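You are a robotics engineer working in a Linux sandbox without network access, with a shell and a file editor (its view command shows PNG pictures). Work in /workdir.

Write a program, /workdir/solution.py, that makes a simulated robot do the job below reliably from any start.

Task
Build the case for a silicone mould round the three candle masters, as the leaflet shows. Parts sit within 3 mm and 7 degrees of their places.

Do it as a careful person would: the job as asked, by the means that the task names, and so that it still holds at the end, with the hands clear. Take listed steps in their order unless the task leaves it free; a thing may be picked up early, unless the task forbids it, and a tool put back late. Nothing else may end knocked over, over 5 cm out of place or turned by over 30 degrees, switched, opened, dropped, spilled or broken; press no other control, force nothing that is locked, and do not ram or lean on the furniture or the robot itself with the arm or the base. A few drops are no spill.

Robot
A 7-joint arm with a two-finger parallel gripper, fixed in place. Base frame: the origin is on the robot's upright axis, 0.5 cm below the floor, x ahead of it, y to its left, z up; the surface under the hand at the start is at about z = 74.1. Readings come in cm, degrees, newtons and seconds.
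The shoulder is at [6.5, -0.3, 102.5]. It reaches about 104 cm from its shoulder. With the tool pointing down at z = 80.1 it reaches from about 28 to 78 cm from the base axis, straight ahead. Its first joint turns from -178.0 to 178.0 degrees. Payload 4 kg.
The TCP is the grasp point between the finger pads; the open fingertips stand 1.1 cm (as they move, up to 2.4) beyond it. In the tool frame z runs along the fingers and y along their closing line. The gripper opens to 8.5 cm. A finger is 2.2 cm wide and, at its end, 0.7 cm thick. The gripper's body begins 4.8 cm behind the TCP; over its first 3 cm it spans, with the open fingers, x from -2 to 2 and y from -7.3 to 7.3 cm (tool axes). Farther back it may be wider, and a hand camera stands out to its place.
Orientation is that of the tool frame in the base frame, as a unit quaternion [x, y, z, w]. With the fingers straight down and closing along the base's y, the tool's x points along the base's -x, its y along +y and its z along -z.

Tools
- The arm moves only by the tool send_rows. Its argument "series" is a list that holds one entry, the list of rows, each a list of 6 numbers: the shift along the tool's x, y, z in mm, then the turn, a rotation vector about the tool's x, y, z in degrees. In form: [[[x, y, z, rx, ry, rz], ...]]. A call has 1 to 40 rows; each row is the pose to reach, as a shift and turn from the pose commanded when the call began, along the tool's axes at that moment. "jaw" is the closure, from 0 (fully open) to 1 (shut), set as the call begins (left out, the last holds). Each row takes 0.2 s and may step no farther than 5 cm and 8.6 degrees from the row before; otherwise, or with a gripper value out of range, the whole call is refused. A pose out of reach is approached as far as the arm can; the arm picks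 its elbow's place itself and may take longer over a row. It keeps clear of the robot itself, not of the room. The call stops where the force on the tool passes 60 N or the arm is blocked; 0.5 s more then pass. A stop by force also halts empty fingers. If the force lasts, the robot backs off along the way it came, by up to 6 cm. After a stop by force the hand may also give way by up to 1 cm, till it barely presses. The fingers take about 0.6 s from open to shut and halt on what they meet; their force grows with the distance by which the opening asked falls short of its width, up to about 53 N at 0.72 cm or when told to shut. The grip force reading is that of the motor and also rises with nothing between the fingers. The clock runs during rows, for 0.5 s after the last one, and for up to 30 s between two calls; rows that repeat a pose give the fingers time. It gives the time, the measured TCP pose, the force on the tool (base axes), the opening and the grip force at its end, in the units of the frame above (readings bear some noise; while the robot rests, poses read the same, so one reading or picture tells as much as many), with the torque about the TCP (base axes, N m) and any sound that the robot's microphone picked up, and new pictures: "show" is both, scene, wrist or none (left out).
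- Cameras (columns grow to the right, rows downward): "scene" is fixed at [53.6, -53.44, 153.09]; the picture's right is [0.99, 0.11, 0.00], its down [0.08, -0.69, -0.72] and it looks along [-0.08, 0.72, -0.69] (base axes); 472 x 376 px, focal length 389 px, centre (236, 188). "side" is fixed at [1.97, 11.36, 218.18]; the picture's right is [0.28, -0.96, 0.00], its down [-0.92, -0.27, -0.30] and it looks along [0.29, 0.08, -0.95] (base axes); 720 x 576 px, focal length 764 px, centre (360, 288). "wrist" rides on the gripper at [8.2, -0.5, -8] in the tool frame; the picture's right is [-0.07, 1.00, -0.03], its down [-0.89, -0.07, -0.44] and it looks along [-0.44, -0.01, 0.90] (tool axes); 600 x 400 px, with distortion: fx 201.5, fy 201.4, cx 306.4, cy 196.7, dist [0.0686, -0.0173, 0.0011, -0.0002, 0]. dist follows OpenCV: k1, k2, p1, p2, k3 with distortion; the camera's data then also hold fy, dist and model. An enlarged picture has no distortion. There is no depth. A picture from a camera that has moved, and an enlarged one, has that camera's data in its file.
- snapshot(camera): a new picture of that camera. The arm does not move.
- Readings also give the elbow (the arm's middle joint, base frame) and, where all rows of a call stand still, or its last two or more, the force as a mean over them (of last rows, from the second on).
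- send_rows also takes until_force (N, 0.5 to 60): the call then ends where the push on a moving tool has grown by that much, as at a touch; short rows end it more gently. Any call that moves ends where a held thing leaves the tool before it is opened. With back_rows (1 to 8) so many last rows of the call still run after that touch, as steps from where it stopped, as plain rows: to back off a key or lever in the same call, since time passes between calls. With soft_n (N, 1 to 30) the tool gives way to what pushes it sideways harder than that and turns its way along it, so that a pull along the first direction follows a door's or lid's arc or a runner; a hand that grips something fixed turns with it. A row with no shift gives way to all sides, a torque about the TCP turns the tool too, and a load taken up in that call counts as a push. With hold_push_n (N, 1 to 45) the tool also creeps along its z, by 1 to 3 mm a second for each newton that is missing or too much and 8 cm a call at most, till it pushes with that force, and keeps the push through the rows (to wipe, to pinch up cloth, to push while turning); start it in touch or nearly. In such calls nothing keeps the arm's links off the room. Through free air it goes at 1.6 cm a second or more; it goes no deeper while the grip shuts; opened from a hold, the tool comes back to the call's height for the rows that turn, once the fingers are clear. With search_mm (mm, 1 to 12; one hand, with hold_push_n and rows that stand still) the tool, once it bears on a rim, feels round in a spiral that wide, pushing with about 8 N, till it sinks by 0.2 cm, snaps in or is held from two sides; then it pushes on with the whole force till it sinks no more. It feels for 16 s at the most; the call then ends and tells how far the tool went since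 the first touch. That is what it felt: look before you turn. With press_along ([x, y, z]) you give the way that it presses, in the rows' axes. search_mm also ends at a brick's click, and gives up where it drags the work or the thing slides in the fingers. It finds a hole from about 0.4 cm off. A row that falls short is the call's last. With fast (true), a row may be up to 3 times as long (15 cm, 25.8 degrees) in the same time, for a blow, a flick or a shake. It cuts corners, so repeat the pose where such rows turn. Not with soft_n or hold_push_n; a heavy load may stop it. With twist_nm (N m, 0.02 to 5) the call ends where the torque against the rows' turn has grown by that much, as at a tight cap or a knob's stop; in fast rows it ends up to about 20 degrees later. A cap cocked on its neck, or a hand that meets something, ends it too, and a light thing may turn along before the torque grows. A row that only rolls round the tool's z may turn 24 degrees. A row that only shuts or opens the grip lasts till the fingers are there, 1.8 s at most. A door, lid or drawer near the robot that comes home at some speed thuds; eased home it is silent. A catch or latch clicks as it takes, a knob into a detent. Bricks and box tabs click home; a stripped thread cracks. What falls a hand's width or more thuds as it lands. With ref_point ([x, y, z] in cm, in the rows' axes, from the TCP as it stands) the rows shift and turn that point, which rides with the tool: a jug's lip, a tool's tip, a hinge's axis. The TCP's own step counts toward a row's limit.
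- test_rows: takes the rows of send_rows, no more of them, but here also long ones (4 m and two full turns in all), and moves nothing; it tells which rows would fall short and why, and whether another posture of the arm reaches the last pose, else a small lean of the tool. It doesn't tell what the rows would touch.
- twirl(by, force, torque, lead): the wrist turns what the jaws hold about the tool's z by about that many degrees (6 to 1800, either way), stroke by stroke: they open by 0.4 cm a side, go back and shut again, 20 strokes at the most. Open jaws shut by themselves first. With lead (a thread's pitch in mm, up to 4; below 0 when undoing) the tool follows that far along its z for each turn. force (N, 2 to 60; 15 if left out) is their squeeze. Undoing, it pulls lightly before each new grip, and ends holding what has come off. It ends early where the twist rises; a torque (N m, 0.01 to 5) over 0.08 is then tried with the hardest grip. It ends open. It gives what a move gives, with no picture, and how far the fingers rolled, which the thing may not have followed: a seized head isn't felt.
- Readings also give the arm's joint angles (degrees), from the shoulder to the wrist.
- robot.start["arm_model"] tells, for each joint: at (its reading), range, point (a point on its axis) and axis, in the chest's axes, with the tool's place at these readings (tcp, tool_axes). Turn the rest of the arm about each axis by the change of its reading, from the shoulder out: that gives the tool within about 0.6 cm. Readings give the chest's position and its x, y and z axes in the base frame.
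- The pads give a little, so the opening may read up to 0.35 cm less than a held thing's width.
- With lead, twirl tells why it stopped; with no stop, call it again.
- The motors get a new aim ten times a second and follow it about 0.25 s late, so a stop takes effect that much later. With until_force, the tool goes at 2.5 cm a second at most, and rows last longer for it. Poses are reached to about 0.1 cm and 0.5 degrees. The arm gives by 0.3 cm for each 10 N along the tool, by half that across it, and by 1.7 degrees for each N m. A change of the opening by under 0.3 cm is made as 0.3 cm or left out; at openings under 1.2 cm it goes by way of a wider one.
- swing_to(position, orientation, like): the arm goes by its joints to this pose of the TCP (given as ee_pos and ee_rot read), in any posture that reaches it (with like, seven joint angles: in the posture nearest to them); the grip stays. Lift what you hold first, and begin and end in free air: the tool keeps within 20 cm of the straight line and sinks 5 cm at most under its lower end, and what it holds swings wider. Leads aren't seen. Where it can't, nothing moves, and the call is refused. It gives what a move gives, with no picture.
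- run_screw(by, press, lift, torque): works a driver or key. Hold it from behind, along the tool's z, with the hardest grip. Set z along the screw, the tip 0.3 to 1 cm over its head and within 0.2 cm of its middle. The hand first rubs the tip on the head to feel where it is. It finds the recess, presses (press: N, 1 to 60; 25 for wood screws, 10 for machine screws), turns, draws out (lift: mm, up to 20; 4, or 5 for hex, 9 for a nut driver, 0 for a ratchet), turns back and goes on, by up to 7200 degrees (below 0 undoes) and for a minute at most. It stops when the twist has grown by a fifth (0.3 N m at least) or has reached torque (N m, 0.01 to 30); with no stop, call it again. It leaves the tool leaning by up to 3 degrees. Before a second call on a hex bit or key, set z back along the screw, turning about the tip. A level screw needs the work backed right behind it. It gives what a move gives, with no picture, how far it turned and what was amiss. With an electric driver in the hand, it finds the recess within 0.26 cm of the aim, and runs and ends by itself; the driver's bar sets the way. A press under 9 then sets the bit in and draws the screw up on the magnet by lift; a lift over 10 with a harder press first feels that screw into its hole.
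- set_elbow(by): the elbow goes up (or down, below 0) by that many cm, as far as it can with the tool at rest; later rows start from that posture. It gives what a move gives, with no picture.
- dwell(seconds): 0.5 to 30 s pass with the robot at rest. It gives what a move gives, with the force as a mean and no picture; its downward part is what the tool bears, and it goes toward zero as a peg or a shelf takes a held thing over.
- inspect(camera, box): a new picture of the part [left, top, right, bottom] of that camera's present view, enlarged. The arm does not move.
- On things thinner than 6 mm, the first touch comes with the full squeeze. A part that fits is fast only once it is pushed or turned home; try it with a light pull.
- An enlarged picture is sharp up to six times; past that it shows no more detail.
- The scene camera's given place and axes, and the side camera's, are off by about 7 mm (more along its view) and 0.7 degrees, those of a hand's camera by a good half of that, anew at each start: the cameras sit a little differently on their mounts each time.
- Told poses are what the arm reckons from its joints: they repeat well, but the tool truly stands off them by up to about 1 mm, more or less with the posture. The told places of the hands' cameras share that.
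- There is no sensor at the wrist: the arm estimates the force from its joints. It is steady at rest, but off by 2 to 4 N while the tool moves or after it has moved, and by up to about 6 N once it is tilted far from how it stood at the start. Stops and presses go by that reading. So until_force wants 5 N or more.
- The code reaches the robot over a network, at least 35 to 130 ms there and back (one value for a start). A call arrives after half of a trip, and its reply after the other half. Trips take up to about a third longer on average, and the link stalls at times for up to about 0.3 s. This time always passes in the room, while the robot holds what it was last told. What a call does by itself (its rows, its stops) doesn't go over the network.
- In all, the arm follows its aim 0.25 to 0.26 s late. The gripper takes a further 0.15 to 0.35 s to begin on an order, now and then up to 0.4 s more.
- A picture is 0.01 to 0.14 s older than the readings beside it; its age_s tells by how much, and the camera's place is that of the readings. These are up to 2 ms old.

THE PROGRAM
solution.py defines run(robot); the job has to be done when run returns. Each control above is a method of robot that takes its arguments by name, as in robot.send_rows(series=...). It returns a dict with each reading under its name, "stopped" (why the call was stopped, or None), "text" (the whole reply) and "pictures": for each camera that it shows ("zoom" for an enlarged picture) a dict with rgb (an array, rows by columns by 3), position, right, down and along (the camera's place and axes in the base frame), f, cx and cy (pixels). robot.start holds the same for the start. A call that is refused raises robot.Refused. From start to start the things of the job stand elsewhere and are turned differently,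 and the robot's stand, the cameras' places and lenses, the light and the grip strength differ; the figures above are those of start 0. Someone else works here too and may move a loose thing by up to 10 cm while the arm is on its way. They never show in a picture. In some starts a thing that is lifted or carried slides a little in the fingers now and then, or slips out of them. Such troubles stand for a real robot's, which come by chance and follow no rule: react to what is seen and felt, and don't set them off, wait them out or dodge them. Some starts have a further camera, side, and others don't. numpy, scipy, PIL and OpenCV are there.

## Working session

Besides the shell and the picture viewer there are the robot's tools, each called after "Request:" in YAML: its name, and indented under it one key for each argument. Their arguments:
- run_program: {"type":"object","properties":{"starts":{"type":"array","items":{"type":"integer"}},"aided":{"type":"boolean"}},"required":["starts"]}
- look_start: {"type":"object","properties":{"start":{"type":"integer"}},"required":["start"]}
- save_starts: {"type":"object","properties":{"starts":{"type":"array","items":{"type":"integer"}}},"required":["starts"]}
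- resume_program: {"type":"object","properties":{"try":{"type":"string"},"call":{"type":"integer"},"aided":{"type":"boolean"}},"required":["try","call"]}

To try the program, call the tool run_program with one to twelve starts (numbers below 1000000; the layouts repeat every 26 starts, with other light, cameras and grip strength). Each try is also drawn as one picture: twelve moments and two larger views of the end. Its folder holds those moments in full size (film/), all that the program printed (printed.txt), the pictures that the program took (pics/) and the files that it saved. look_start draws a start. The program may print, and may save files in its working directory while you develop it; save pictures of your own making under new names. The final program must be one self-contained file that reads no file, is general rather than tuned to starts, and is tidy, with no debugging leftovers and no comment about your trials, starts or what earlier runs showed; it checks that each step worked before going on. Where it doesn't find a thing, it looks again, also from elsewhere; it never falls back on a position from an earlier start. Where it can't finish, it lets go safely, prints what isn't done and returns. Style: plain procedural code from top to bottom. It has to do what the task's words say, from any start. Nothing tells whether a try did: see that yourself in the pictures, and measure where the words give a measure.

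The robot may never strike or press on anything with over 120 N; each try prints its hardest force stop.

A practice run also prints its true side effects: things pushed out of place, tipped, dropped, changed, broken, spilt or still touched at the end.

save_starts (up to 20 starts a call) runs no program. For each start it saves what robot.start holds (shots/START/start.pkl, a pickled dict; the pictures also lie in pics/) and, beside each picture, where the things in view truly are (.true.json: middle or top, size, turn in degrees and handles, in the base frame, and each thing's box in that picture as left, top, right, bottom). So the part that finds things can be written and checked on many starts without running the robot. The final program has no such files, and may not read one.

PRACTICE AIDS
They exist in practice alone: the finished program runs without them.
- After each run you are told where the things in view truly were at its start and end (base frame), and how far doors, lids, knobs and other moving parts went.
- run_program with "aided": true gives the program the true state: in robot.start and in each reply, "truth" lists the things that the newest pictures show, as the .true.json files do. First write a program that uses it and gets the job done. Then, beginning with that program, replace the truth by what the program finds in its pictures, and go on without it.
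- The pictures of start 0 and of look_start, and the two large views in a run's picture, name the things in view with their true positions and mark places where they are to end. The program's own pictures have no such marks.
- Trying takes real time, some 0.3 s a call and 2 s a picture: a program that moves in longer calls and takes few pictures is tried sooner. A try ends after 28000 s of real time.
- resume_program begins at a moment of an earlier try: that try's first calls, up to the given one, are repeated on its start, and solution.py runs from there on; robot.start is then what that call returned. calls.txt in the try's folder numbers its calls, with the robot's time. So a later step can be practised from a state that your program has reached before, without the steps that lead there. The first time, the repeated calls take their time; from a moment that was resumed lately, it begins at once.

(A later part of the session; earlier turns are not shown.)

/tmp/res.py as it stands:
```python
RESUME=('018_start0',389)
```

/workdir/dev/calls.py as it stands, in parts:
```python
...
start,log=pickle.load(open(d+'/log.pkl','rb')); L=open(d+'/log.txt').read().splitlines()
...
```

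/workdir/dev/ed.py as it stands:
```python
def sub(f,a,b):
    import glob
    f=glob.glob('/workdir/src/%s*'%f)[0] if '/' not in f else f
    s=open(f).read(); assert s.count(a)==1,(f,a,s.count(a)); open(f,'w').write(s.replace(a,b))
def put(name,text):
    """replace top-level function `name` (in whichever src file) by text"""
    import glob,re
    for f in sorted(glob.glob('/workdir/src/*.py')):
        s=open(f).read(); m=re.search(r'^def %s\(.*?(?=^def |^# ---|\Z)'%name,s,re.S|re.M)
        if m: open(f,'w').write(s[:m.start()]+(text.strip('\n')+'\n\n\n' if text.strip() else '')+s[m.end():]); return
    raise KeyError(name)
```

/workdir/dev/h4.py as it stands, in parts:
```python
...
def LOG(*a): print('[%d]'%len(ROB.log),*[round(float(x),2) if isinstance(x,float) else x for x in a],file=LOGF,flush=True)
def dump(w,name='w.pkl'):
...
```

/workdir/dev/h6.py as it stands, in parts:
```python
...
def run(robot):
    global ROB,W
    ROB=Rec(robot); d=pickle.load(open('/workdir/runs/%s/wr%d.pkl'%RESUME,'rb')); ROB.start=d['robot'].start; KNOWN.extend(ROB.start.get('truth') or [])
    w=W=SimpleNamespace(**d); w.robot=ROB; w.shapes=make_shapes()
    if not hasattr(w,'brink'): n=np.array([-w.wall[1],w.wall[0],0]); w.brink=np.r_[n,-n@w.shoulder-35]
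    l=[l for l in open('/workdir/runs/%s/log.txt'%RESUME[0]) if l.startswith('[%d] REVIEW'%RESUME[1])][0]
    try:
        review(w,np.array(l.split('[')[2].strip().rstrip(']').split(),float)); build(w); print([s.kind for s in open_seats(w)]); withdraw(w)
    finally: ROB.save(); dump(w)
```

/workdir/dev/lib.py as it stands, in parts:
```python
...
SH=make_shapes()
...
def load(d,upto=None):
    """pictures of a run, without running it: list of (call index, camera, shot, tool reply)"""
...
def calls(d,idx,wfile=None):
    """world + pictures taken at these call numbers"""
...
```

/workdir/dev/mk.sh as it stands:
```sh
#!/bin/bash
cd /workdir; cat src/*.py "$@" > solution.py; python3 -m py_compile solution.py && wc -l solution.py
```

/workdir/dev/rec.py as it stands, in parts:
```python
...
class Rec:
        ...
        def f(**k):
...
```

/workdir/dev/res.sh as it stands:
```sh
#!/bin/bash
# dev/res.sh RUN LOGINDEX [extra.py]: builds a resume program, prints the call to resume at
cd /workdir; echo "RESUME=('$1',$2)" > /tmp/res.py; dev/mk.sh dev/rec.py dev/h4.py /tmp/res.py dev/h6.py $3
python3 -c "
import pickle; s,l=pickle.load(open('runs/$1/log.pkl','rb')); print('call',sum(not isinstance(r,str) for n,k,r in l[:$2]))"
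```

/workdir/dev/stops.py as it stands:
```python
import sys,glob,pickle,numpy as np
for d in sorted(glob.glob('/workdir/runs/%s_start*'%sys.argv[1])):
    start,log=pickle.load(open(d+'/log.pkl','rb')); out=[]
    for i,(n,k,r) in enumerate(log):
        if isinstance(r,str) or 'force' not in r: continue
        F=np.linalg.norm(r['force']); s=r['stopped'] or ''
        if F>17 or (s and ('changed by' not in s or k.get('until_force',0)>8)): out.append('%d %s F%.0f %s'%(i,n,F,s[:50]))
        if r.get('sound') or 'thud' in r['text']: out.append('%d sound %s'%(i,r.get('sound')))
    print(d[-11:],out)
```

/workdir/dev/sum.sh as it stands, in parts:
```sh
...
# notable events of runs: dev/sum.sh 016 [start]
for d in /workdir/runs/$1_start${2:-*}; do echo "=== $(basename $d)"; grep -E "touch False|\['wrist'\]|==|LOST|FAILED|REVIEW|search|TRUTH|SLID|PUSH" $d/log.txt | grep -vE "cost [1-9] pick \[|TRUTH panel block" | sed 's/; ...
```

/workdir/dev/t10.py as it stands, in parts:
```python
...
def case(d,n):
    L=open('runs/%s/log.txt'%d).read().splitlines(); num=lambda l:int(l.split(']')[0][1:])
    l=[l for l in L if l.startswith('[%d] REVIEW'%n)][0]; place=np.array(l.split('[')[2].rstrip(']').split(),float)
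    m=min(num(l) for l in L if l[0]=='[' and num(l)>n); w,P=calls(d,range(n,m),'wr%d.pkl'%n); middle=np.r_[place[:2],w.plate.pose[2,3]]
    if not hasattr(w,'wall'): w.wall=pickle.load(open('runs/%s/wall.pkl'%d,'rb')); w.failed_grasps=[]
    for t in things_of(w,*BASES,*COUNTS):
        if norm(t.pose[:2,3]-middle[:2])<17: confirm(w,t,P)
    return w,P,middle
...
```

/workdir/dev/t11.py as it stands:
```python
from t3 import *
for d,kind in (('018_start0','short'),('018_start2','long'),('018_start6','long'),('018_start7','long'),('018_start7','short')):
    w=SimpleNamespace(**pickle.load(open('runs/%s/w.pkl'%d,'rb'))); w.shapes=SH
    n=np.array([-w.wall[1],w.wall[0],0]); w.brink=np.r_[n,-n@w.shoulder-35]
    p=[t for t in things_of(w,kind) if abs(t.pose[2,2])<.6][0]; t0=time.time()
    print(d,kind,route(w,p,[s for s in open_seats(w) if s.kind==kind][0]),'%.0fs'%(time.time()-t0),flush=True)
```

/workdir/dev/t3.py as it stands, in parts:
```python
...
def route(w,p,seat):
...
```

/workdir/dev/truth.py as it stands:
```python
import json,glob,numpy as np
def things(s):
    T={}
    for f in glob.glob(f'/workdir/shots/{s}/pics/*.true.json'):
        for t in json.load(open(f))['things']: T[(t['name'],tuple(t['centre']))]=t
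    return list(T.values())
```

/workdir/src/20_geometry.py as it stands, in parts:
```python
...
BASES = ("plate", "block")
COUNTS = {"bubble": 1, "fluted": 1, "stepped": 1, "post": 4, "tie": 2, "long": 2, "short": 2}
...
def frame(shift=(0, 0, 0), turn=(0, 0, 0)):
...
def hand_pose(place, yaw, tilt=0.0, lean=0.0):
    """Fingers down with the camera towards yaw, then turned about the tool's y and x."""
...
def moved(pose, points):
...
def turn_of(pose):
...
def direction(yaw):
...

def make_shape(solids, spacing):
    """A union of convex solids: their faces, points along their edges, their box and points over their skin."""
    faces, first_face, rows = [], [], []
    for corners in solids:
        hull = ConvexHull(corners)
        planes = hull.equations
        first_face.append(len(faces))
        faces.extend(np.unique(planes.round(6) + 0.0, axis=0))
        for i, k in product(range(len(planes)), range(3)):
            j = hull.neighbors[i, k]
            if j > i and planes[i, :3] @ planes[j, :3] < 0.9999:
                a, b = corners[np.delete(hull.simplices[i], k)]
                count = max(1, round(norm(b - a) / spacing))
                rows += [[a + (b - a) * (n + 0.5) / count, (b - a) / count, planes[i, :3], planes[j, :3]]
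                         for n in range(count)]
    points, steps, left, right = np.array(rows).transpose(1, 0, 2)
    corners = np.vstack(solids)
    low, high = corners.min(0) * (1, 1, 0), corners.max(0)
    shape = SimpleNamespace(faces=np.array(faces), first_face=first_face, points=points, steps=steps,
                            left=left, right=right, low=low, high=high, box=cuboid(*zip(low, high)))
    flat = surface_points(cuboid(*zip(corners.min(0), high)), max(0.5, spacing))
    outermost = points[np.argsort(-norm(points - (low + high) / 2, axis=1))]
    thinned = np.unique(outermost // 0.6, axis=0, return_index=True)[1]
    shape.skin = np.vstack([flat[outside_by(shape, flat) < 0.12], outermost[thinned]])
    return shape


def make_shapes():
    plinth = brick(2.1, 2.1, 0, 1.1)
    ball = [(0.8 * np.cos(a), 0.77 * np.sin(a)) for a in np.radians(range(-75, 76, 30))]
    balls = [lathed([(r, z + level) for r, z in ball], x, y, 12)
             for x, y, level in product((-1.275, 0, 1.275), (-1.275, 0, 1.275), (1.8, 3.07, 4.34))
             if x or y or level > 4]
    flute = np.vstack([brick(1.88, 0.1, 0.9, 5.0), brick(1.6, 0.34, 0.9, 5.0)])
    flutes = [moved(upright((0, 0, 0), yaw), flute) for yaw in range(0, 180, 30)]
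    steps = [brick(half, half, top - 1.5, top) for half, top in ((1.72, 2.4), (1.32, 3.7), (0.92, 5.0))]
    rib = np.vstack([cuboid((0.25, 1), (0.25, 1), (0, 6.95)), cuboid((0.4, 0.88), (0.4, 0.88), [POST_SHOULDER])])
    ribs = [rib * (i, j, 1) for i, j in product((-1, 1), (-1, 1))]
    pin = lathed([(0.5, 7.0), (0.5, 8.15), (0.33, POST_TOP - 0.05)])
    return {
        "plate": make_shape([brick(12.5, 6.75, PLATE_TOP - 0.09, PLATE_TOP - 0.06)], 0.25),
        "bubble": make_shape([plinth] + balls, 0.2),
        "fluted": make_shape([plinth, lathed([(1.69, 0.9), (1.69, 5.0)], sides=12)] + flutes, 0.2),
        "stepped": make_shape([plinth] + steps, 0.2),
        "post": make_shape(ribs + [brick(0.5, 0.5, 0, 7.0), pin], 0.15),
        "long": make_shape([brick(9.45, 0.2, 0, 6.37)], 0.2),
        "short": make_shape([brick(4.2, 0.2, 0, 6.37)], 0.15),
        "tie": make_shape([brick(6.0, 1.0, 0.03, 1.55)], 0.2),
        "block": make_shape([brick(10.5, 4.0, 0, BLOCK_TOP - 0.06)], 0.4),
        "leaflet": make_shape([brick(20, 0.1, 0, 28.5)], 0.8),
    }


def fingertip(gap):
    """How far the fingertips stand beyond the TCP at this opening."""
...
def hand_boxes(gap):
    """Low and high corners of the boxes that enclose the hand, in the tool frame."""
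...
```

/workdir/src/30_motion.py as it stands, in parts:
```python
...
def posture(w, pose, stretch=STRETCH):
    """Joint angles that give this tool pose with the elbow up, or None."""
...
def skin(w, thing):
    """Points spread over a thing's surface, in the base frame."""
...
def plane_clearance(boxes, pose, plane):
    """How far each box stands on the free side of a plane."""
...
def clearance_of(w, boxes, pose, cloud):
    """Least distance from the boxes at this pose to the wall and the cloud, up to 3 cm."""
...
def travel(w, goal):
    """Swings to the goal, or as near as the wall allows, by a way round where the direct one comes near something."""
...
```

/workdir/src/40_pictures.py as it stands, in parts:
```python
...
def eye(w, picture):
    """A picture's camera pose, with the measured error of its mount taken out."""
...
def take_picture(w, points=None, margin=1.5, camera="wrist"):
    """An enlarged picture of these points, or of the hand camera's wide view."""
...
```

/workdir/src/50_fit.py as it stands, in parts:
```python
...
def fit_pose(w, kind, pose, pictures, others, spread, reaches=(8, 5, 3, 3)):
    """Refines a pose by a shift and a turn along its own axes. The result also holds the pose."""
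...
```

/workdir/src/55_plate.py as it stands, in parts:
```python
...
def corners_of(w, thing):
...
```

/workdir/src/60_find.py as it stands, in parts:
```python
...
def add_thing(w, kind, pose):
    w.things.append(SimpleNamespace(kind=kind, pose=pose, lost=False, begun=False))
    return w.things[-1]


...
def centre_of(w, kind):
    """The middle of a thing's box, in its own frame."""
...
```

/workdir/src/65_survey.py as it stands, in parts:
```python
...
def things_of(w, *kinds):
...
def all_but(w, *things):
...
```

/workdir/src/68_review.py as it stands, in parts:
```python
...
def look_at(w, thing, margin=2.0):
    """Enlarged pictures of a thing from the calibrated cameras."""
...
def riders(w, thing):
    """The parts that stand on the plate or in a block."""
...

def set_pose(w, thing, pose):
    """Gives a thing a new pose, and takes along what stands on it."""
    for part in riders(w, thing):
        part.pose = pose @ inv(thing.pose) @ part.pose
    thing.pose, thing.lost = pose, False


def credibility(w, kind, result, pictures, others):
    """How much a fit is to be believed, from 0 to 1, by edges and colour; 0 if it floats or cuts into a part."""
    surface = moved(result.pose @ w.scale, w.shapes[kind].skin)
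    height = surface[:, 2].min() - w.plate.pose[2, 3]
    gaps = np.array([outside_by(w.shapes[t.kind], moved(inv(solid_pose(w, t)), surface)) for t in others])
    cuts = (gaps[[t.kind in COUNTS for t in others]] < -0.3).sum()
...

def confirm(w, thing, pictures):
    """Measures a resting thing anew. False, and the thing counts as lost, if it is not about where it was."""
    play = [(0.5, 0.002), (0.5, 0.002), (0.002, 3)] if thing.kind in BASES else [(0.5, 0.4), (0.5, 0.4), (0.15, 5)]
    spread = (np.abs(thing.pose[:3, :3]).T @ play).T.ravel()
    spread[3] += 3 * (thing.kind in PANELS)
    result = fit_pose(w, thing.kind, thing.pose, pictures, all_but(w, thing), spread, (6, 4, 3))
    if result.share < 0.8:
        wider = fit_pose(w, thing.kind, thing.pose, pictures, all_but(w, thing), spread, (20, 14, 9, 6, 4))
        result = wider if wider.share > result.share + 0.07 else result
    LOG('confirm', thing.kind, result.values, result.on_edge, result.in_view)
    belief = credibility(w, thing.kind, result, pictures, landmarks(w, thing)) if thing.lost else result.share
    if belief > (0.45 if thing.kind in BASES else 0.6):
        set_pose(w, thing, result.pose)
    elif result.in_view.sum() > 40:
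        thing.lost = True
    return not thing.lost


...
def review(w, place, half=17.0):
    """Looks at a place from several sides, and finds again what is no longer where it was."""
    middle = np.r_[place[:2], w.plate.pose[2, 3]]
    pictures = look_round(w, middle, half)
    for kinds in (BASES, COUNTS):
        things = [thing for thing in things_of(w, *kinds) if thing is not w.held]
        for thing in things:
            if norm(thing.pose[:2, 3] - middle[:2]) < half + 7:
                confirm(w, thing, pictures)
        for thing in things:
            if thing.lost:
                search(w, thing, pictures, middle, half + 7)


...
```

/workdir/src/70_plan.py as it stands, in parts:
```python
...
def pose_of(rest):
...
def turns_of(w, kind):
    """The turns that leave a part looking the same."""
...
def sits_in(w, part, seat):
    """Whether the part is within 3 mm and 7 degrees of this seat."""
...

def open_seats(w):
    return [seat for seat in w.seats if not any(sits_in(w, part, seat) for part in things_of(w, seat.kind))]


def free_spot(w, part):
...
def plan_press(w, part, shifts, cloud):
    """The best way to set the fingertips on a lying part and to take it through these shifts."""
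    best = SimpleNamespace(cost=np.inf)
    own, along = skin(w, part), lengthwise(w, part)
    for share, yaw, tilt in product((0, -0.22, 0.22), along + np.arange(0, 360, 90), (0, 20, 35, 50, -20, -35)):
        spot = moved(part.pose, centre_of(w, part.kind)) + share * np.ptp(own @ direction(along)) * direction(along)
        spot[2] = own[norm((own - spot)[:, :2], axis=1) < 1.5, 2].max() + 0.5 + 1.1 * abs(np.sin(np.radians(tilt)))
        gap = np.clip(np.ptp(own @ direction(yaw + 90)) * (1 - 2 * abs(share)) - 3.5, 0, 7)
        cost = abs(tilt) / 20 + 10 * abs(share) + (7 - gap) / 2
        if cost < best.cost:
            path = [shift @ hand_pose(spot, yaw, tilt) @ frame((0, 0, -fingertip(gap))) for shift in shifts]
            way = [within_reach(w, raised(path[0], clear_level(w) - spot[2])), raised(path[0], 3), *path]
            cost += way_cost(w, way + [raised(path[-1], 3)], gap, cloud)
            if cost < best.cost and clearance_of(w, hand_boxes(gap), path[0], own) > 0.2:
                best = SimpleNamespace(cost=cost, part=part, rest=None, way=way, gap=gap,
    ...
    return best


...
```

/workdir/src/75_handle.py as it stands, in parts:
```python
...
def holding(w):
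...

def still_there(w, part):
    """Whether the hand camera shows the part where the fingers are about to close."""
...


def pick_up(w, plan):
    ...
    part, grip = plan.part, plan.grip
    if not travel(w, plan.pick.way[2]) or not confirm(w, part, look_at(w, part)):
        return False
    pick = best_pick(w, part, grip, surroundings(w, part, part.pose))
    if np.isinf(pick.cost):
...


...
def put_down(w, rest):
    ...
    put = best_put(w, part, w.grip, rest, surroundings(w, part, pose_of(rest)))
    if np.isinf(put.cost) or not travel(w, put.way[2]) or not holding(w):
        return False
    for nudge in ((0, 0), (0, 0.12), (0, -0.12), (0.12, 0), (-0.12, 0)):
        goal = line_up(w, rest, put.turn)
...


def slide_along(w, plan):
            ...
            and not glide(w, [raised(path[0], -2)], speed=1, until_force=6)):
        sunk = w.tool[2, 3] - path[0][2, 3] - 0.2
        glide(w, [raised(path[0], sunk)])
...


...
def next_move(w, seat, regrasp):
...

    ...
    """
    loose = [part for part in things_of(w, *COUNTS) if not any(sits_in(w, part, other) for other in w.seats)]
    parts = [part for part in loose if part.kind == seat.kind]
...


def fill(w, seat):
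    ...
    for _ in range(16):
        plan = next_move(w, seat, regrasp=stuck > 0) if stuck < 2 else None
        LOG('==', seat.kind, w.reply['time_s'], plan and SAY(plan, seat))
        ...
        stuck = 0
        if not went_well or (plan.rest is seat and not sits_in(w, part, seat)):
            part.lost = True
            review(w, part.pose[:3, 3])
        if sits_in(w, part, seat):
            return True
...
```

```bash
cd /workdir && grep -vE "confirm (plate|block|post|bubble|fluted|stepped|long|tie)|base|still" runs/019_start0/log.txt | sed 's/; the commanded pose is now the measured one//; s/stopped in row/row/; s/array//g; s/  */ /g' | cut -c1-130 | head -75; python3 dev/stops.py 019
```

```text
[0] REVIEW [70.09 -4.08 86.23]
[9] confirm short [-0.06 -0.01 -0.13 0.29 0.01 -0.79] [63 3 55 79 82] [125 86 145 149 202]
[9] search short 0.85 (([65.88, -7.05, 74.35]), ([-0.01, 1. , -0.05]))
[10] TRUTH short wall panel [65.9, -7.1, 74.3] 120.0 90 z0 0.1
[10] TRUTH panel block [72.6, -2.6, 75.1] -54.0 0 z0 0.1
[10] == short 689.7 cost 47 SLIDE [-2.61 -1.48] yaw 0 tilt 0 gap 5.3
[13] confirm short [ 0. -0.3 0.05 -1.93 0.28 0.49] [147 199] [173 202]
[18] press -0.87 [0.9, -2.4, 3.4]
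[19] pressed None [2.1, -0.7, 3.3]
[24] confirm short [ 0.08 -0.1 -0.01 -0.34 0.12 0.05] [197 142] [202 202]
[24] == short 725.9 cost 37 pick [40. -0.] put [-50. -0.] x-2.2 w6.7 r55 -> SLOT[-1. 0. -0.]
[27] confirm short [-0.02 0.18 0.04 2.37 0.07 -0.01] [196 191] [196 202]
[34] hold SLID [ 0.34 -0.11 0.06] [ 0.57 -1.5 0.1 ] [166 158] [173 158]
[42] hold [-0. 0.02 0.02] [ 0.81 -0.13 0.25] [ 81 158] [ 84 158]
[44] down row 7: the force on [-0.01 -0.04 -0.01] [1.7, -1.0, 2.9] 6.64
[49] confirm short [-0.09 0.08 -0.01 1.11 0.1 0.09] [ 96 100] [106 101]
[49] == short 782.0 cost 13 pick [-50. 0.] put [40. 0.] x-0.4 w0.4 r69 -> seat
[55] confirm short [-0.05 -0.02 -0.06 -0.5 -0.07 -0.21] [139 67] [142 68]
[62] hold [-0.01 -0.02 -0. ] [-0.15 -0.04 -0.16] [72 0] [72 0]
[69] hold [ 0.06 -0.01 -0.04] [0. 0.25 0.12] [ 54 140] [ 73 147]
[71] down row 23: the force o [0.09 0.05 0.09] [4.2, -1.5, 0.9] 0.41
[76] confirm short [ 0. -0.03 -0.06 0.06 -0.02 -0.09] [98 24] [100 24]
[76] == short 830.5 cost 2 pick [0. 0.] put [0. 0.] x0.0 w0.4 r67 -> seat
[79] confirm short [ 0.08 -0.06 -0.08 0.09 0.05 -0.44] [125 125] [125 125]
[84] GRASP FAILED row 6: the held thing left the tool 0.0 6.97
[87] REVIEW [39.28 58.25 81.47]
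[96] confirm short [ 0.02 -0.14 -0.16 0.78 0.14 0.35] [ 62 76 105 76 71] [202 178 202 202 198]
[96] search short 0.93 (([39.35, 58.23, 77.89]), ([0. , 0.06, 1. ]))
[97] TRUTH short wall panel [39.3, 58.2, 78.0] 111.0 3 z0 0.7
[97] TRUTH short wall panel [55.5, 32.9, 79.1] -144.0 180 z0 1.7
[97] == short 870.9 cost 3 pick [-0. 3.] put [0. 0.] x0.0 w0.4 r67 -> seat
[100] confirm short [ 0.03 0.01 -0.04 0.05 0.17 0.02] [126 125] [126 125]
[107] hold [ 0.04 -0. 0.05] [ 0.02 0. -0.16] [ 97 126] [106 138]
[108] LOST the held thing left the tool 0.0
[111] REVIEW [41.74 56.62 86.22]
[120] confirm short [ 0.1 0.2 0.07 5.63 -0.11 -5.35] [ 5 47 63 4 7] [128 121 179 173 112]
[120] search short 0.94 (([34.27, 58.13, 75.4 ]), ([-0.04, 0.95, 0.32]))
[121] TRUTH short wall panel [34.3, 58.1, 75.5] 120.0 108 z0 -0.0
[121] == short 909.1 cost 29 pick [35. 19.] put [-50. -0.] x-1.1 w6.7 r62 -> SLOT[-1. -0. -0.]
[124] confirm short [-0.03 0.06 -0.01 1.17 0.22 -0.1 ] [194 202] [194 202]
[131] hold [0.05 0.01 0.01] [-0.1 -0.3 0.08] [167 27] [169 27]
[136] hold [ 0. -0.02 0. ] [ 0.07 -0.04 -0.03] [157 146] [169 146]
[138] down row 5: the force on [-1.43 -0.13 -0. ] [2.0, 0.0, 2.2] 6.64
[142] hold [ 0. 0.01 -0. ] [ 0.03 0.01 -0.04] [156 145] [169 145]
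[144] down row 7: the force on [0.01 0.15 0.04] [2.2, -1.5, 2.5] 6.64
[149] confirm short [-0.07 0.2 -0.05 0.29 0.05 0.09] [137 99] [144 100]
[149] == short 972.1 cost 7 pick [60. -0.] put [-30. 0.] x0.7 w0.4 r69 -> seat
[155] confirm short [-0. -0.05 0.15 -0.6 -0.05 0.01] [134 79] [141 80]
[162] hold [-0.01 -0.03 0.02] [-0.05 -0.13 -0. ] [120 0] [125 0]
[168] hold [-0.07 -0. 0.13] [ 0.02 -0.19 0. ] [ 95 111] [119 112]
[170] down row 23: the force o [-0.06 0.01 -0. ] [1.9, -1.0, 2.5] 0.41
[175] confirm short [-0. -0.12 -0.1 -0.88 0.05 0.09] [39 72] [39 72]
[175] == tie 1025.4 cost 2 pick [ 0. -0.] put [0. 0.] x0.0 w2.1 r44 -> seat
[185] hold [0.01 0. 0.01] [ 0.01 0.07 -0.24] [99 98] [108 98]
[190] hold [0. 0. 0.01] [-0.03 0.08 -0.05] [93 94] [108 94]
[192] down row 6: the force on [ 0.06 -0.01 0.03] [0.2, -2.6, 1.1] 2.09
[197] == tie 1058.7 cost 3 pick [ 5. -0.] put [5. 0.] x-0.1 w2.1 r75 -> seat
[207] hold [ 0.03 -0. 0.01] [ 0.02 0.03 -0.09] [ 78 115] [107 115]
[212] hold SLID [-0.16 0.02 -0.28] [-0.02 -1.24 -0.36] [102 58] [106 70]
[216] hold [0.01 0.01 0.02] [ 0.04 0.15 -0.1 ] [100 62] [106 70]
[218] down row 6: the force on [ 0.01 0.04 -0.04] [-0.2, -2.3, 0.9] 2.09
[223] REVIEW [61.62 24.39 74.01]
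[232] confirm short [ 0. 0.06 0.03 -0.06 0.01 -0.3 ] [13 14 10 0 0] [13 14 10 0 0]
[232] confirm short [ 0.01 0.14 0.2 0.02 0.13 -0.21] [50 38 34 12 43] [50 44 34 13 44]
/019_start0 ['83 send_rows F2 stopped in row 6: the held thing left the tool; th', '107 swing_to F1 the held thing left the tool; the commanded pose i', '107 sound None']
```

```bash
cd /workdir && sed -i 's/path\[0\]\[2, 3\] - 0.2$/path[0][2, 3] - 0.3/' src/75_handle.py; cat > dev/tail.sh <<'E'
#!/bin/bash
grep -E "==|LOST|FAILED|REVIEW|search|TRUTH|SLID|PUSH|press|down" /workdir/runs/$1/log.txt | grep -v "TRUTH panel block" | sed -E 's/; the commanded pose is now the measured one//; s/stopped in row [0-9]+: the f[a-z ]*//; s/array//g; s/  */ /g' | cut -c1-120 | head -${2:-30}
E
chmod +x dev/tail.sh; dev/res.sh 018_start2 273
```

```text
1830 solution.py
call 273
```

Request:
resume_program:
  try: "018_start2"
  call: 273
  aided: true

```text
start 2: the program ran to its end; ended at 575 s after 40 calls; force stops 0; side effects: none; picture: runs/020_start2/film.png
truly, at the start (base frame, cm): mould case plate middle [58.7, 36.4, 74.3], turned 145.0 degrees; corner post middle [45.2, 14.5, 77.4], turned -59.0 degrees; corner post middle [46.7, 10.6, 77.4], turned -55.0 degrees; corner post middle [69.3, 6.8, 77.4], turned -6.0 degrees; corner post middle [56.6, 14.2, 77.4], turned -46.0 degrees; bubble candle master middle [29.9, 52.9, 75.6], turned 171.0 degrees; fluted candle master middle [46.9, 25.1, 75.7], turned 12.0 degrees; stepped candle master middle [24.1, 71.9, 75.6], turned 117.0 degrees; long wall panel middle [45.3, 63.9, 76.9], turned 85.0 degrees; short wall panel middle [41.1, 64.2, 76.9], turned 85.0 degrees; tie bar middle [36.1, 46.1, 73.9], turned -83.0 degrees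; long wall panel middle [78.1, 21.0, 76.9], turned 137.0 degrees; short wall panel middle [75.3, 18.0, 76.9], turned 137.0 degrees; tie bar middle [72.1, -5.3, 73.9], turned 16.0 degrees; panel block middle [43.2, 64.1, 74.1], turned -95.0 degrees
truly, at the end (base frame, cm): mould case plate middle [58.7, 36.4, 74.3], turned 145.0 degrees; corner post middle [69.1, 34.6, 78.2], turned 55.0 degrees; corner post middle [53.5, 45.6, 78.2], turned -35.0 degrees; corner post middle [48.4, 38.2, 78.2], turned 55.0 degrees; corner post middle [63.8, 27.3, 78.2], turned -35.0 degrees; bubble candle master middle [54.1, 39.7, 77.3], turned 145.0 degrees; fluted candle master middle [58.7, 36.5, 77.3], turned -35.0 degrees; stepped candle master middle [63.4, 33.2, 77.3], turned 55.0 degrees; long wall panel middle [61.3, 40.1, 77.9], turned -35.0 degrees; short wall panel middle [41.2, 64.3, 76.9], turned 84.0 degrees; tie bar middle [36.1, 46.1, 73.9], turned -83.0 degrees; long wall panel middle [82.5, 25.7, 73.3], turned 138.0 degrees; short wall panel middle [45.1, 63.9, 76.9], turned -96.0 degrees; tie bar middle [72.1, -5.3, 73.9], turned 16.0 degrees; panel block middle [43.2, 64.1, 74.1], turned -96.0 degrees
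REFUSED swing_to it found no way there; nothing moved
REFUSED swing_to it found no way there; nothing moved
REFUSED swing_to it found no way there; nothing moved
['long', 'short', 'short', 'tie', 'tie']
```

```bash
cd /workdir && dev/tail.sh 020_start2; dev/res.sh 018_start7 268
```

```text
[0] REVIEW [76.4 20.04 84.91]
[10] search long 0.95 (([82.55, 25.7 , 73.25]), ([ 0. , 1. , -0.02]))
[11] TRUTH long wall panel [82.5, 25.7, 73.3] 138.0 90 z0 0.0
[11] == long 476.7 cost 6 pick [-7. -1.] put [-7. -0.] x0.2 w0.4 r72 -> SLOT[-0. -0. 1.]
[34] down [-0.1 0.03 0.04] [0.5, -2.0, 1.1] 0.35
[39] == long 549.0 None
1830 solution.py
call 268
```

Request:
resume_program:
  try: "018_start7"
  call: 268
  aided: true

```text
start 7: the program ran to its end; ended at 1317 s after 450 calls; force stops 0; side effects: none; picture: runs/021_start7/film.png
truly, at the start (base frame, cm): mould case plate middle [50.7, 42.1, 73.5], turned -122.0 degrees; corner post middle [60.6, 27.0, 76.6], turned -55.0 degrees; corner post middle [47.5, 25.1, 76.6], turned -78.0 degrees; corner post middle [49.8, 17.2, 76.6], turned -8.0 degrees; corner post middle [57.8, 14.5, 76.6], turned -83.0 degrees; bubble candle master middle [51.0, 75.8, 74.9], turned -61.0 degrees; fluted candle master middle [41.9, 52.9, 74.9], turned 52.0 degrees; stepped candle master middle [24.4, 49.3, 74.9], turned 163.0 degrees; long wall panel middle [32.9, 65.1, 76.1], turned 130.0 degrees; short wall panel middle [29.9, 62.6, 76.1], turned 130.0 degrees; tie bar middle [20.8, 60.0, 73.1], turned -124.0 degrees; long wall panel middle [76.5, 26.7, 76.1], turned 113.0 degrees; short wall panel middle [73.0, 25.1, 76.1], turned 113.0 degrees; tie bar middle [67.4, 4.9, 73.1], turned -34.0 degrees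; panel block middle [31.4, 63.9, 73.3], turned -50.0 degrees
truly, at the end (base frame, cm): mould case plate middle [50.8, 42.1, 73.5], turned -122.0 degrees; corner post middle [51.8, 51.8, 77.4], turned -122.0 degrees; corner post middle [58.9, 47.4, 77.4], turned -122.0 degrees; corner post middle [49.7, 32.5, 77.4], turned 58.0 degrees; corner post middle [42.7, 36.8, 77.4], turned -32.0 degrees; bubble candle master middle [53.6, 46.6, 76.5], turned -32.0 degrees; fluted candle master middle [50.8, 42.2, 76.5], turned -32.0 degrees; stepped candle master middle [48.1, 37.7, 76.5], turned 149.0 degrees; long wall panel middle [54.3, 39.9, 77.1], turned 58.0 degrees; short wall panel middle [55.4, 49.6, 77.1], turned 148.0 degrees; tie bar middle [55.4, 49.6, 81.4], turned 58.0 degrees; long wall panel middle [47.2, 44.3, 77.1], turned -122.0 degrees; short wall panel middle [46.2, 34.6, 77.1], turned 148.0 degrees; tie bar middle [46.2, 34.6, 81.4], turned -122.0 degrees; panel block middle [31.3, 63.8, 73.3], turned -51.0 degrees
REFUSED swing_to it found no way there; nothing moved
REFUSED swing_to it found no way there; nothing moved
REFUSED swing_to it found no way there; nothing moved
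REFUSED swing_to it found no way there; nothing moved
REFUSED swing_to it found no way there; nothing moved
REFUSED swing_to it found no way there; nothing moved
REFUSED swing_to it found no way there; nothing moved
REFUSED swing_to it found no way there; nothing moved
REFUSED swing_to it found no way there; nothing moved
REFUSED swing_to it found no way there; nothing moved
REFUSED swing_to it found no way there; nothing moved
REFUSED swing_to it found no way there; nothing moved
REFUSED swing_to it found no way there; nothing moved
REFUSED swing_to it found no way there; nothing moved
REFUSED swing_to it found no way there; nothing moved
REFUSED swing_to it found no way there; nothing moved
[]
```

```bash
cd /workdir && dev/tail.sh 021_start7 40
```

```text
[0] REVIEW [30.52 62.93 83.94]
[9] search short 0.78 (([26.87, 59.96, 73.57]), ([-0.01, 0.93, 0.37]))
[10] TRUTH long wall panel [38.7, 68.2, 72.5] 126.0 90 z0 0.1
[10] TRUTH short wall panel [26.9, 60.0, 73.6] 130.0 111 z0 -0.0
[10] TRUTH tie bar [20.5, 59.7, 73.1] -130.0 0 z0 0.1
[10] == long 475.6 cost 37 SLIDE [2.43 1.75] yaw 0 tilt 20 gap 7.0
[18] press -0.9 [-1.1, -1.2, 4.0]
[19] pressed None [-2.3, -3.6, 3.4]
[24] == long 508.0 cost 27 pick [25. 1.] put [-65. -0.] x-0.8 w6.2 r75 -> SLOT[-1. 0. -0.]
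[27] REVIEW [38.6 68.07 72.47]
[37] TRUTH long wall panel [41.0, 69.9, 72.5] 126.0 90 z0 0.1
[37] == long 536.5 cost 27 pick [33. 0.] put [-57. -0.] x-1.0 w6.2 r75 -> SLOT[-1. 0. -0.]
[45] GRASP FAILED stopped in row 5: the held thing left the tool 1.21 6.94
[48] REVIEW [38.59 68.09 79.4 ]
[57] search long 0.83 (([40.93, 69.87, 72.6 ]), ([-0.01, 1. , 0. ]))
[58] == long 585.9 cost 28 pick [-30. -0.] put [60. 0.] x0.9 w6.2 r75 -> SLOT[-1. 0. -0.]
[65] GRASP FAILED stopped in row 3: the held thing left the tool 0.0 0.77
[68] REVIEW [38.52 68.03 72.61]
[77] search long 0.85 (([38.3 , 69.41, 72.63]), ([-0.01, 1. , 0.01]))
[78] TRUTH long wall panel [38.4, 69.5, 72.5] 125.0 90 z0 0.1
[78] == long 623.2 cost 28 pick [24. 0.] put [-65. -0.] x-0.8 w6.2 r74 -> SLOT[-1. 0. -0.]
[100] down [ 0. -0.02 0.05] [2.2, -3.9, -0.5] 6.36
[105] == long 682.0 cost 6 pick [-65. 0.] put [25. 0.] x-0.6 w0.4 r65 -> seat
[119] hold SLID [-0.54 0.01 0.27] [-0.31 9.66 0.13] [92 0] [94 12]
[119] == long 707.2 cost 17 pick held put [35. -0.] x-1.1 w0.4 r68 -> SLOT[-0. 0. 1.]
[126] hold SLID [ 0.52 0.02 -0.26] [ 0.14 -9.41 -0.1 ] [84 90] [ 86 101]
[132] down [ 0.04 0.01 -0.01] [1.2, -0.7, 3.6] 0.35
[137] == long 736.8 cost 4 pick [ 5. -4.] put [5. 0.] x-0.1 w0.4 r70 -> seat
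[154] down [ 0.03 -0.02 0.07] [2.2, -0.5, 1.3] 0.35
[159] == post 769.2 cost 2 pick [-0. 0.] put [0. 0.] x0.0 w1.8 r69 -> seat
[177] down [-0.04 0.05 0.11] [1.4, -2.4, 1.7] 1.76
[182] == long 805.4 cost 10 pick [ 0. -6.] put [0. 0.] x0.0 w0.4 r75 -> seat
[192] hold SLID [-0.31 -0.07 0.4 ] [-0.22 3.72 1.22] [ 55 143] [ 84 145]
[197] hold SLID [ 0.34 -0.01 -0.46] [-0.55 -3.54 -0.71] [126 217] [148 217]
[203] down [ 0.04 -0.02 0.09] [2.3, -2.8, 3.1] 0.35
[208] == short 842.9 cost 41 pick [-28. -20.] put [60. 0.] x3.6 w6.2 r61 -> SLOT[-1. 0. -0.]
[211] REVIEW [24.4 58.08 72.44]
[223] TRUTH long wall panel [54.3, 39.9, 77.1] 58.0 180 z0 1.6
[223] TRUTH short wall panel [26.6, 59.8, 73.6] 129.0 110 z0 -0.0
[223] TRUTH short wall panel [73.6, 25.4, 76.1] 113.0 3 z0 0.6
```

```bash
cd /workdir && dev/tail.sh 021_start7 90 | tail -n +41 | cut -c1-105; grep -E "^\[(27|119|126|159|162|192|197|211)\]" runs/021_start7/log.txt | grep -v == | sed 's/  */ /g'; python3 - <<'E'
import pickle,numpy as np
for d in('021_start7','020_start2'):
  s,l=pickle.load(open('runs/%s/log.pkl'%d,'rb')); last=None
  for i,(n,k,r) in enumerate(l):
    if isinstance(r,str):
        if not isinstance(l[i-1][2],str): print(i,'from',np.round(last).astype(int),'to',np.round(k['like']).astype(int), 'n',next(j for j in range(9) if not isinstance(l[i+j][2],str)))
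    elif 'joint angles' in r: last=r['joint angles']
E
python3 dev/calls.py 021_start7 42 45 | cut -c1-110;python3 dev/calls.py 021_start7 62 65 | cut -c1-110; python3 dev/calls.py 021_start7 84 88 | cut -c1-110;
```

```text
[223] == short 868.4 cost 42 pick [-34. -20.] put [53. 0.] x3.8 w6.2 r61 -> SLOT[-1. 0. -0.]
[231] GRASP FAILED None 0.0 0.02
[234] REVIEW [24.53 57.72 72.77]
[246] TRUTH short wall panel [25.5, 60.1, 72.5] 129.0 90 z0 0.1
[246] TRUTH tie bar [20.1, 59.5, 73.1] -136.0 0 z0 0.1
[246] == short 915.2 cost 51 SLIDE [ 3.27 -8.9 ] yaw 0 tilt 0 gap 3.9
[254] press -0.96 [2.6, -1.0, 5.8]
[255] pressed None [2.0, 3.2, 3.6]
[260] == short 949.9 cost 37 pick [-30. 1.] put [60. 0.] x0.9 w6.2 r53 -> SLOT[-1. 0. -0.]
[276] == short 979.2 cost 36 pick held put [60. 0.] x0.9 w6.2 r71 -> SLOT[-1. 0. -0.]
[279] == short 979.2 None
[284] REVIEW [54. 18.11 72.64]
[293] search short 0.87 (([54.77, 14.97, 72.53]), ([-0.01, 1. , 0.01]))
[294] TRUTH short wall panel [54.7, 15.0, 72.5] -163.0 90 z0 0.1
[294] TRUTH tie bar [19.8, 59.2, 73.1] -142.0 0 z0 0.1
[294] == short 1019.0 cost 36 pick [40. 0.] put [-50. -0.] x-1.2 w6.2 r51 -> SLOT[-1. 0. -0.]
[302] GRASP FAILED stopped in row 8: the held thing left the tool 3.94 11.53
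[305] REVIEW [53.84 17.93 84.09]
[315] search short 0.93 (([47.92, 15.65, 72.55]), ([0. , 1. , 0.01]))
[316] TRUTH short wall panel [47.9, 15.7, 72.5] -92.0 90 z0 0.1
[316] == short 1069.5 cost 37 pick [-30. -0.] put [60. 0.] x0.9 w6.2 r42 -> SLOT[-1. 0. -0.]
[338] down [ 0.13 -0.09 -0. ] [1.3, -3.1, -1.3] 6.36
[343] == short 1125.0 cost 15 pick [60. -0.] put [-30. 0.] x0.2 w0.4 r72 -> seat
[366] down [ 0.01 -0.02 0.12] [2.8, 0.1, 0.6] 0.35
[371] == short 1173.5 cost 8 pick [-0. -1.] put [0. 0.] x0.0 w0.4 r72 -> seat
[388] down [0.04 0.05 0.17] [2.0, -1.4, 3.3] 0.35
[393] == tie 1214.2 cost 2 pick [-0. -0.] put [0. 0.] x0.0 w1.8 r61 -> seat
[410] down [-0.03 0.06 0.25] [1.0, -1.6, 0.9] 1.76
[411] PUSH [-0.02 0.04 0.24]
[416] == tie 1254.3 cost 2 pick [-0. -0.] put [0. 0.] x0.0 w1.8 r62 -> seat
[433] down [0. 0.08 0.24] [1.8, -2.4, 1.4] 1.76
[434] PUSH [0.03 0.08 0.24]
[439] REVIEW [50.76 42.05 72.34]
[449] TRUTH short wall panel [55.4, 49.6, 77.1] 148.0 180 z0 1.6
[27] confirm long [-0.05 0.06 0.03 0.91 0.38 0.07] [174 228] [252 228]
[27] REVIEW [38.6 68.07 72.47]
[119] hold SLID [-0.54 0.01 0.27] [-0.31 9.66 0.13] [92 0] [94 12]
[126] hold SLID [ 0.52 0.02 -0.26] [ 0.14 -9.41 -0.1 ] [84 90] [ 86 101]
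[159] confirm long [ 0. -0.07 0.07 -0.91 0.1 -0.01] [170 165] [180 165]
[162] confirm post [ 0.08 -0.11 0.08 0.1 0.1 -9.35] [107 93] [142 97]
[192] hold SLID [-0.31 -0.07 0.4 ] [-0.22 3.72 1.22] [ 55 143] [ 84 145]
[197] hold SLID [ 0.34 -0.01 -0.46] [-0.55 -3.54 -0.71] [126 217] [148 217]
[211] confirm short [ 0.08 -0.16 -0.02 -0.29 -0.11 0.49] [156 152] [202 180]
[211] REVIEW [24.4 58.08 72.44]
88 from [ 55  70  -2  26 -22  76  73] to [ 73  55   0  67 -43  14 -41] n 1
91 from [ 73  55   0  67 -43  14 -41] to [  90   43    0  109  -66  -51 -152] n 1
105 from [  86   43   -4  109  -65  -52 -152] to [  96   21    0  126  -76  -51 -144] n 1
119 from [ 41  54   0  76 -71  72 -53] to [ 53  55   0  57 -38  65  92] n 1
217 from [ 76  26   0  89   0  73 -94] to [ 108   32    0   98   43   56 -113] n 2
240 from [ 76  26  -2  90   0  72 -95] to [ 108   32    0   98   43   56 -113] n 2
270 from [ 49  41   0  91 -40  50 -73] to [ 84  47   0 102 -67 -42  33] n 1
272 from [ 65  44  -2  97 -49   3 -24] to [ 84  47   0 102 -67 -42  33] n 3
276 from [ 76  39  15  95 -50  16 -28] to [ 84  47   0 102 -67 -42  33] n 3
328 from [ 42  31   0 103  -7  13 -61] to [ 84  38   0 101 -77 -38  48] n 1
21 from [ 17  65  -2  21   7  91 120] to [  57   65    0   20   -3   88 -152] n 2
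25 from [ 37  65   0  21   1  89 -16] to [  57   65    0   20   -3   88 -152] n 1
    [43] still [-0.12  0.31 -0.08 -0.77  0.02 -0.07] [188] [188]
43 send_ 6 {'jaw': 1.0} [41.7, 69.08, 74.53] F [0.8, -3.7, 4.2] g 6.36 85.2  
44 send_ 8  [41.69, 69.1, 81.37] F [1.3, -0.9, 1.1] g 1.21 0.0  stopped in row 5: the held thing left the tool
62 send_ 7 {'until_force': 12} [41.59, 69.13, 74.55] F [2.4, -2.3, 1.2] g 8.23 0.1  
    [64] still [-0.   -0.08  0.04 -0.66  0.27  0.11] [254] [256]
64 send_ 6 {'jaw': 1.0} [41.56, 69.25, 75.33] F [1.9, -3.7, 3.5] g 0.0 75.9  stopped in row 3: the held thing 
    [84] still [-0.04  0.29 -0.03 -0.65  0.37  0.03] [188] [188]
84 send_ 6 {'jaw': 1.0} [38.82, 68.72, 74.48] F [2.4, -2.2, 1.8] g 6.36 83.7  
85 send_ 8  [38.86, 68.73, 86.02] F [1.9, -1.0, 0.5] g 6.36 83.2  
```

```bash
cd /workdir && cat > /tmp/d.py <<'E'
import sys; sys.path.insert(0,'dev')
import lib,collections
from t3 import *
_wc,_pp=lib.way_cost,lib.plan_press; C=collections.Counter(); on=[0]
def wc(w,way,gap,cloud):
    c=_wc(w,way,gap,cloud)
    if on[0]:
        bad=[k for k,p in enumerate(way) if posture(w,p) is None]
        if bad: C['posture',bad[0]]+=1
        else:
            b=hand_boxes(gap); cl=[(round(float(clearance_of(w,b,p,skin(w,t))),1),k,t.kind) for k,p in enumerate(way) for t in w.things if t is not P]
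            C[min(cl)[1:],round(float(np.degrees(np.arcsin(way[0][2,0])))),round(float(plane_clearance(b,way[3],np.array([0,0,1,-w.plate.pose[2,3]]))[8:].min()),1)]+=1
    return c
def pp(*a): on[0]=1; r=_pp(*a); on[0]=0; return r
lib.way_cost,lib.plan_press=wc,pp
w=SimpleNamespace(**pickle.load(open('runs/020_start2/w.pkl','rb'))); w.shapes=SH
P=p=[t for t in things_of(w,'long') if abs(t.pose[2,2])<.6][0]
print(route(w,p,open_seats(w)[0]),C)
E
python3 /tmp/d.py; cat > /tmp/v.py <<'E'
import sys; sys.path.insert(0,'dev')
from lib import *
w,P=calls('021_start7',[117,118,124,125,190,195]); ims=[cv2.resize(p.raw,(420,280)) for p in P]
cv2.imwrite('/tmp/a.png',np.vstack([np.hstack(ims[k:k+3]) for k in (0,3)])[:,:,::-1])
E
python3 /tmp/v.py
```

```text
NONE(77,59) Counter({('posture', 1): 1932, ('posture', 0): 552, ('posture', 4): 245, ('posture', 3): 221, ('posture', 5): 179, ('posture', 6): 71, ('posture', 7): 56, ('posture', 8): 22, ((1, 'long'), 50, 2.0): 12, ('posture', 9): 7, ('posture', 10): 6, ((1, 'post'), 50, 1.9): 4, ((1, 'long'), -35, 2.4): 2, ((2, 'long'), 35, 4.5): 2, ((3, 'leaflet'), 50, 2.0): 1})
```

View /tmp/a.png

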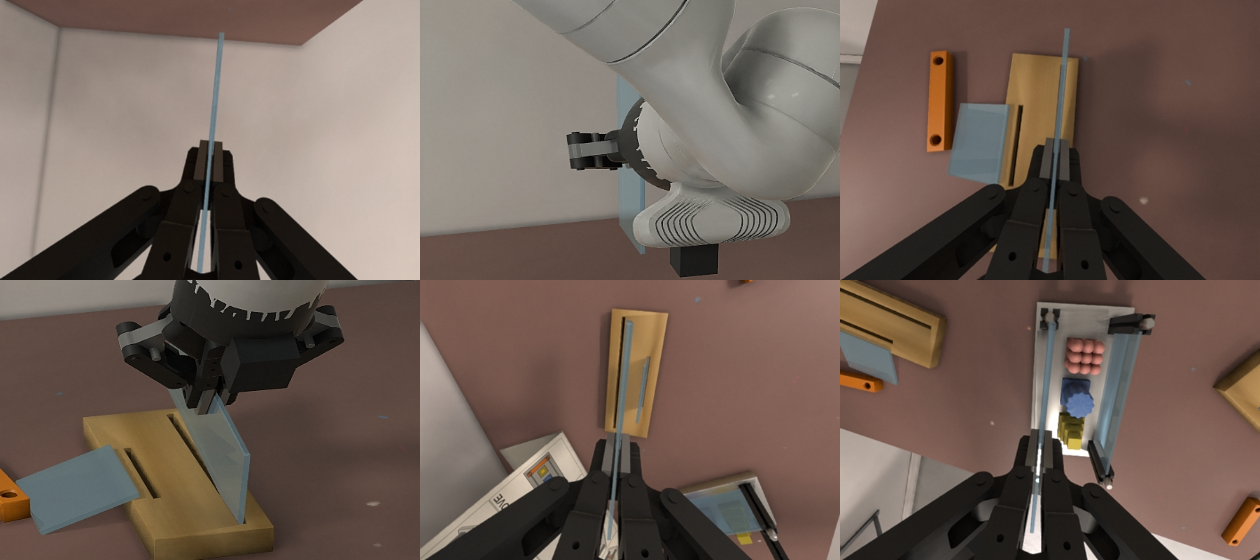

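```bash
cd /workdir && cat > /tmp/e.py <<'E'
import sys; sys.path.insert(0,'dev')
from ed import *
sub('20','def make_shape(solids, spacing):','def make_shape(solids, spacing, per_edge=1):')
sub('20','count = max(1, round(norm(b - a) / spacing))','count = max(per_edge, round(norm(b - a) / spacing))')
sub('20','6.37)], 0.2)','6.37)], 0.2, per_edge=8)'); sub('20','6.37)], 0.15)','6.37)], 0.15, per_edge=8)')
sub('70','''    for share, yaw, tilt in product((0, -0.22, 0.22), along + np.arange(0, 360, 90), (0, 20, 35, 50, -20, -35)):
        spot = moved(part.pose, centre_of(w, part.kind)) + share * np.ptp(own @ direction(along)) * direction(along)
''','''    length, width = np.ptp(own @ direction(along)), np.ptp(own @ direction(along + 90))
    for share, yaw, tilt in product((0, -0.22, 0.22), range(0, 360, 30), (0, 20, 35, 50, -20, -35)):
        spot = moved(part.pose, centre_of(w, part.kind)) + share * length * direction(along)
''')
sub('70','''        gap = np.clip(np.ptp(own @ direction(yaw + 90)) * (1 - 2 * abs(share)) - 3.5, 0, 7)
''','''        field = np.maximum((width - 3.5, length * (1 - 2 * abs(share)) - 3.5), 0.01)
        gap = min(7, *field / (np.abs(direction(yaw)[:2]) + 1e-6))
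''')
sub('70','hand_pose(spot, yaw, tilt) @ frame((0, 0, -fingertip(gap)))','hand_pose(spot, along + yaw, tilt) @ frame((0, 0, -fingertip(gap)))')
put('still_there','''
def still_there(w, thing):
    """Whether the hand camera shows the thing where the fingers are about to meet it."""
    return shown_in(w, thing, [take_picture(w, corners_of(w, thing))])
''')
sub('68','def confirm(','''def shown_in(w, thing, pictures):
    """False if the pictures show the place of a thing without it."""
    result = fit_pose(w, thing.kind, thing.pose, pictures, all_but(w, thing), (0.2, 0.2, 0.2, 2, 2, 2), (14, 9, 6, 4))
    LOG('still', thing.kind, result.values, result.on_edge, result.in_view)
    return result.share > 0.45 or result.in_view.sum() < 25 * len(pictures)


def confirm(''')
sub('68','''            if norm(thing.pose[:2, 3] - middle[:2]) < half + 7:
                confirm(w, thing, pictures)
''','''            distance = norm(thing.pose[:2, 3] - middle[:2])
            if distance < half or (distance < half + 10 and not shown_in(w, thing, pictures)):
                confirm(w, thing, pictures)
''')
put('set_pose','''
def set_pose(w, thing, pose):
    """Gives a thing a new pose, and takes along what stands on it. A part in a seat gets the pose of the seat."""
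    for part in riders(w, thing):
        part.pose = pose @ inv(thing.pose) @ part.pose
    thing.pose, thing.lost, thing.seat = pose, False, None
    centre = centre_of(w, thing.kind)
    for seat, turn in product([seat for seat in w.seats if seat.kind == thing.kind], turns_of(w, thing.kind)):
        error = inv(pose_of(seat) @ turn) @ pose
        if norm(moved(error, centre) - centre) < 0.3 and norm(turn_of(error)) < 7:
            thing.pose, thing.seat = pose_of(seat) @ turn, seat
''')
put('sits_in','''
def in_place(part):
    return part.seat is not None and not part.lost
''')
put('open_seats','''
def open_seats(w):
    return [seat for seat in w.seats if not any(in_place(part) and part.seat is seat for part in w.things)]
''')
sub('60','lost=False, begun=False','seat=None, lost=False, begun=False')
sub('75','if not any(sits_in(w, part, other) for other in w.seats)]','if not in_place(part)]')
sub('75','(plan.rest is seat and not sits_in(w, part, seat))','(plan.rest is seat and not in_place(part))')
sub('75','        if sits_in(w, part, seat):','        if in_place(part):')
sub('75','or not confirm(w, part, look_at(w, part)):\n        return False\n    pick =','or not confirm(w, part, look_at(w, part)) or in_place(part):\n        return False\n    pick =')
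sub('75','''    if np.isinf(put.cost) or not travel(w, put.way[2]) or not holding(w):
        return False
''','''    if np.isinf(put.cost):
        return False
    if not travel(w, put.way[2]) or not holding(w):
        w.failed_holds += [put.way[0]] * 3 * holding(w)
        return False
''')
import glob
for f in glob.glob('src/*.py')+['dev/t10.py']:
    s=open(f).read(); open(f,'w').write(s.replace('failed_grasps','failed_holds'))
sub('75','regrasp=stuck > 0) if stuck < 2','regrasp=stuck > 1) if stuck < 4')
sub('dev/h6.py',"    l=[l for","    w.failed_holds=[]\n    for t in things_of(w,*BASES,'leaflet'): t.seat=None\n    for t in things_of(w,*COUNTS): lost=t.lost; set_pose(w,t,t.pose); t.lost=lost\n    l=[l for")
open('dev/h4.py','a').write('''_mg0=measure_grip; HOLDS=[]
def measure_grip(w,error=np.eye(4)):
    import copy
    HOLDS.append((len(ROB.log),copy.deepcopy((w.things,w.held,w.grip)),error)); pickle.dump(HOLDS,open('holds.pkl','wb')); return _mg0(w,error)
''')
sub('dev/t11.py',"w.shapes=SH","w.shapes=SH; w.failed_holds=[]; [set_pose(w,t,t.pose) for t in w.things]")
sub('dev/t11.py',"('018_start6'","('020_start2','long'),('018_start6'")
E
python3 /tmp/e.py; grep -n "sits_in" src/*.py; python3 dev/t11.py
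```

```text
018_start0 short SLIDE41[-3. -1.]0/31t40>-50x-1w6.7/slot/9t60>-30 16s
018_start2 long SLIDE52[11. -2.]40/31t40>-50x-1w6.4/slot/6t-65>25x-3 19s
020_start2 long SLIDE53[11. -2.]40/32t40>-50x-1w6.4/slot/7t60>-30 16s
018_start6 long SLIDE35[2. 2.]-0/26t25>-65w6.1/slot/5t-65>25 13s
018_start7 long SLIDE37[2. 2.]0/27t33>-57x-1w6.2/slot/6t-65>25 11s
018_start7 short SLIDE48[  1. -11.]-0/34t-30>60w6.2/slot/12t60>-30x2w0.4 15s
```

```bash
cd /workdir && cat > /tmp/e.py <<'E'
import sys; sys.path.insert(0,'dev')
from ed import *
put('set_pose','''
def set_pose(w, thing, pose):
    """Gives a thing a new pose, and takes along what stands on it.

    A part within 3 mm and 7 degrees of a seat sits in it. Once it does, it takes twice that to doubt it.
    """
    for part in riders(w, thing):
        part.pose = pose @ inv(thing.pose) @ part.pose
    centre, former = centre_of(w, thing.kind), thing.seat
    thing.pose, thing.lost, thing.seat = pose, False, None
    for seat, turn in product([seat for seat in w.seats if seat.kind == thing.kind], turns_of(w, thing.kind)):
        error = inv(pose_of(seat) @ turn) @ pose
        if max(norm(moved(error, centre) - centre) / 0.3, norm(turn_of(error)) / 7) < 1 + (seat is former):
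            thing.pose, thing.seat = pose_of(seat) @ turn, seat
''')
sub('dev/h6.py',"for t in things_of(w,*BASES,'leaflet'): t.seat=None","for t in w.things: t.seat=getattr(t,'seat',None)")
sub('dev/t11.py',"[set_pose(w,t,t.pose) for t in w.things]","[(setattr(t,'seat',None),set_pose(w,t,t.pose)) for t in w.things]")
E
python3 /tmp/e.py; dev/res.sh 018_start2 273
```

```text
1851 solution.py
call 273
```

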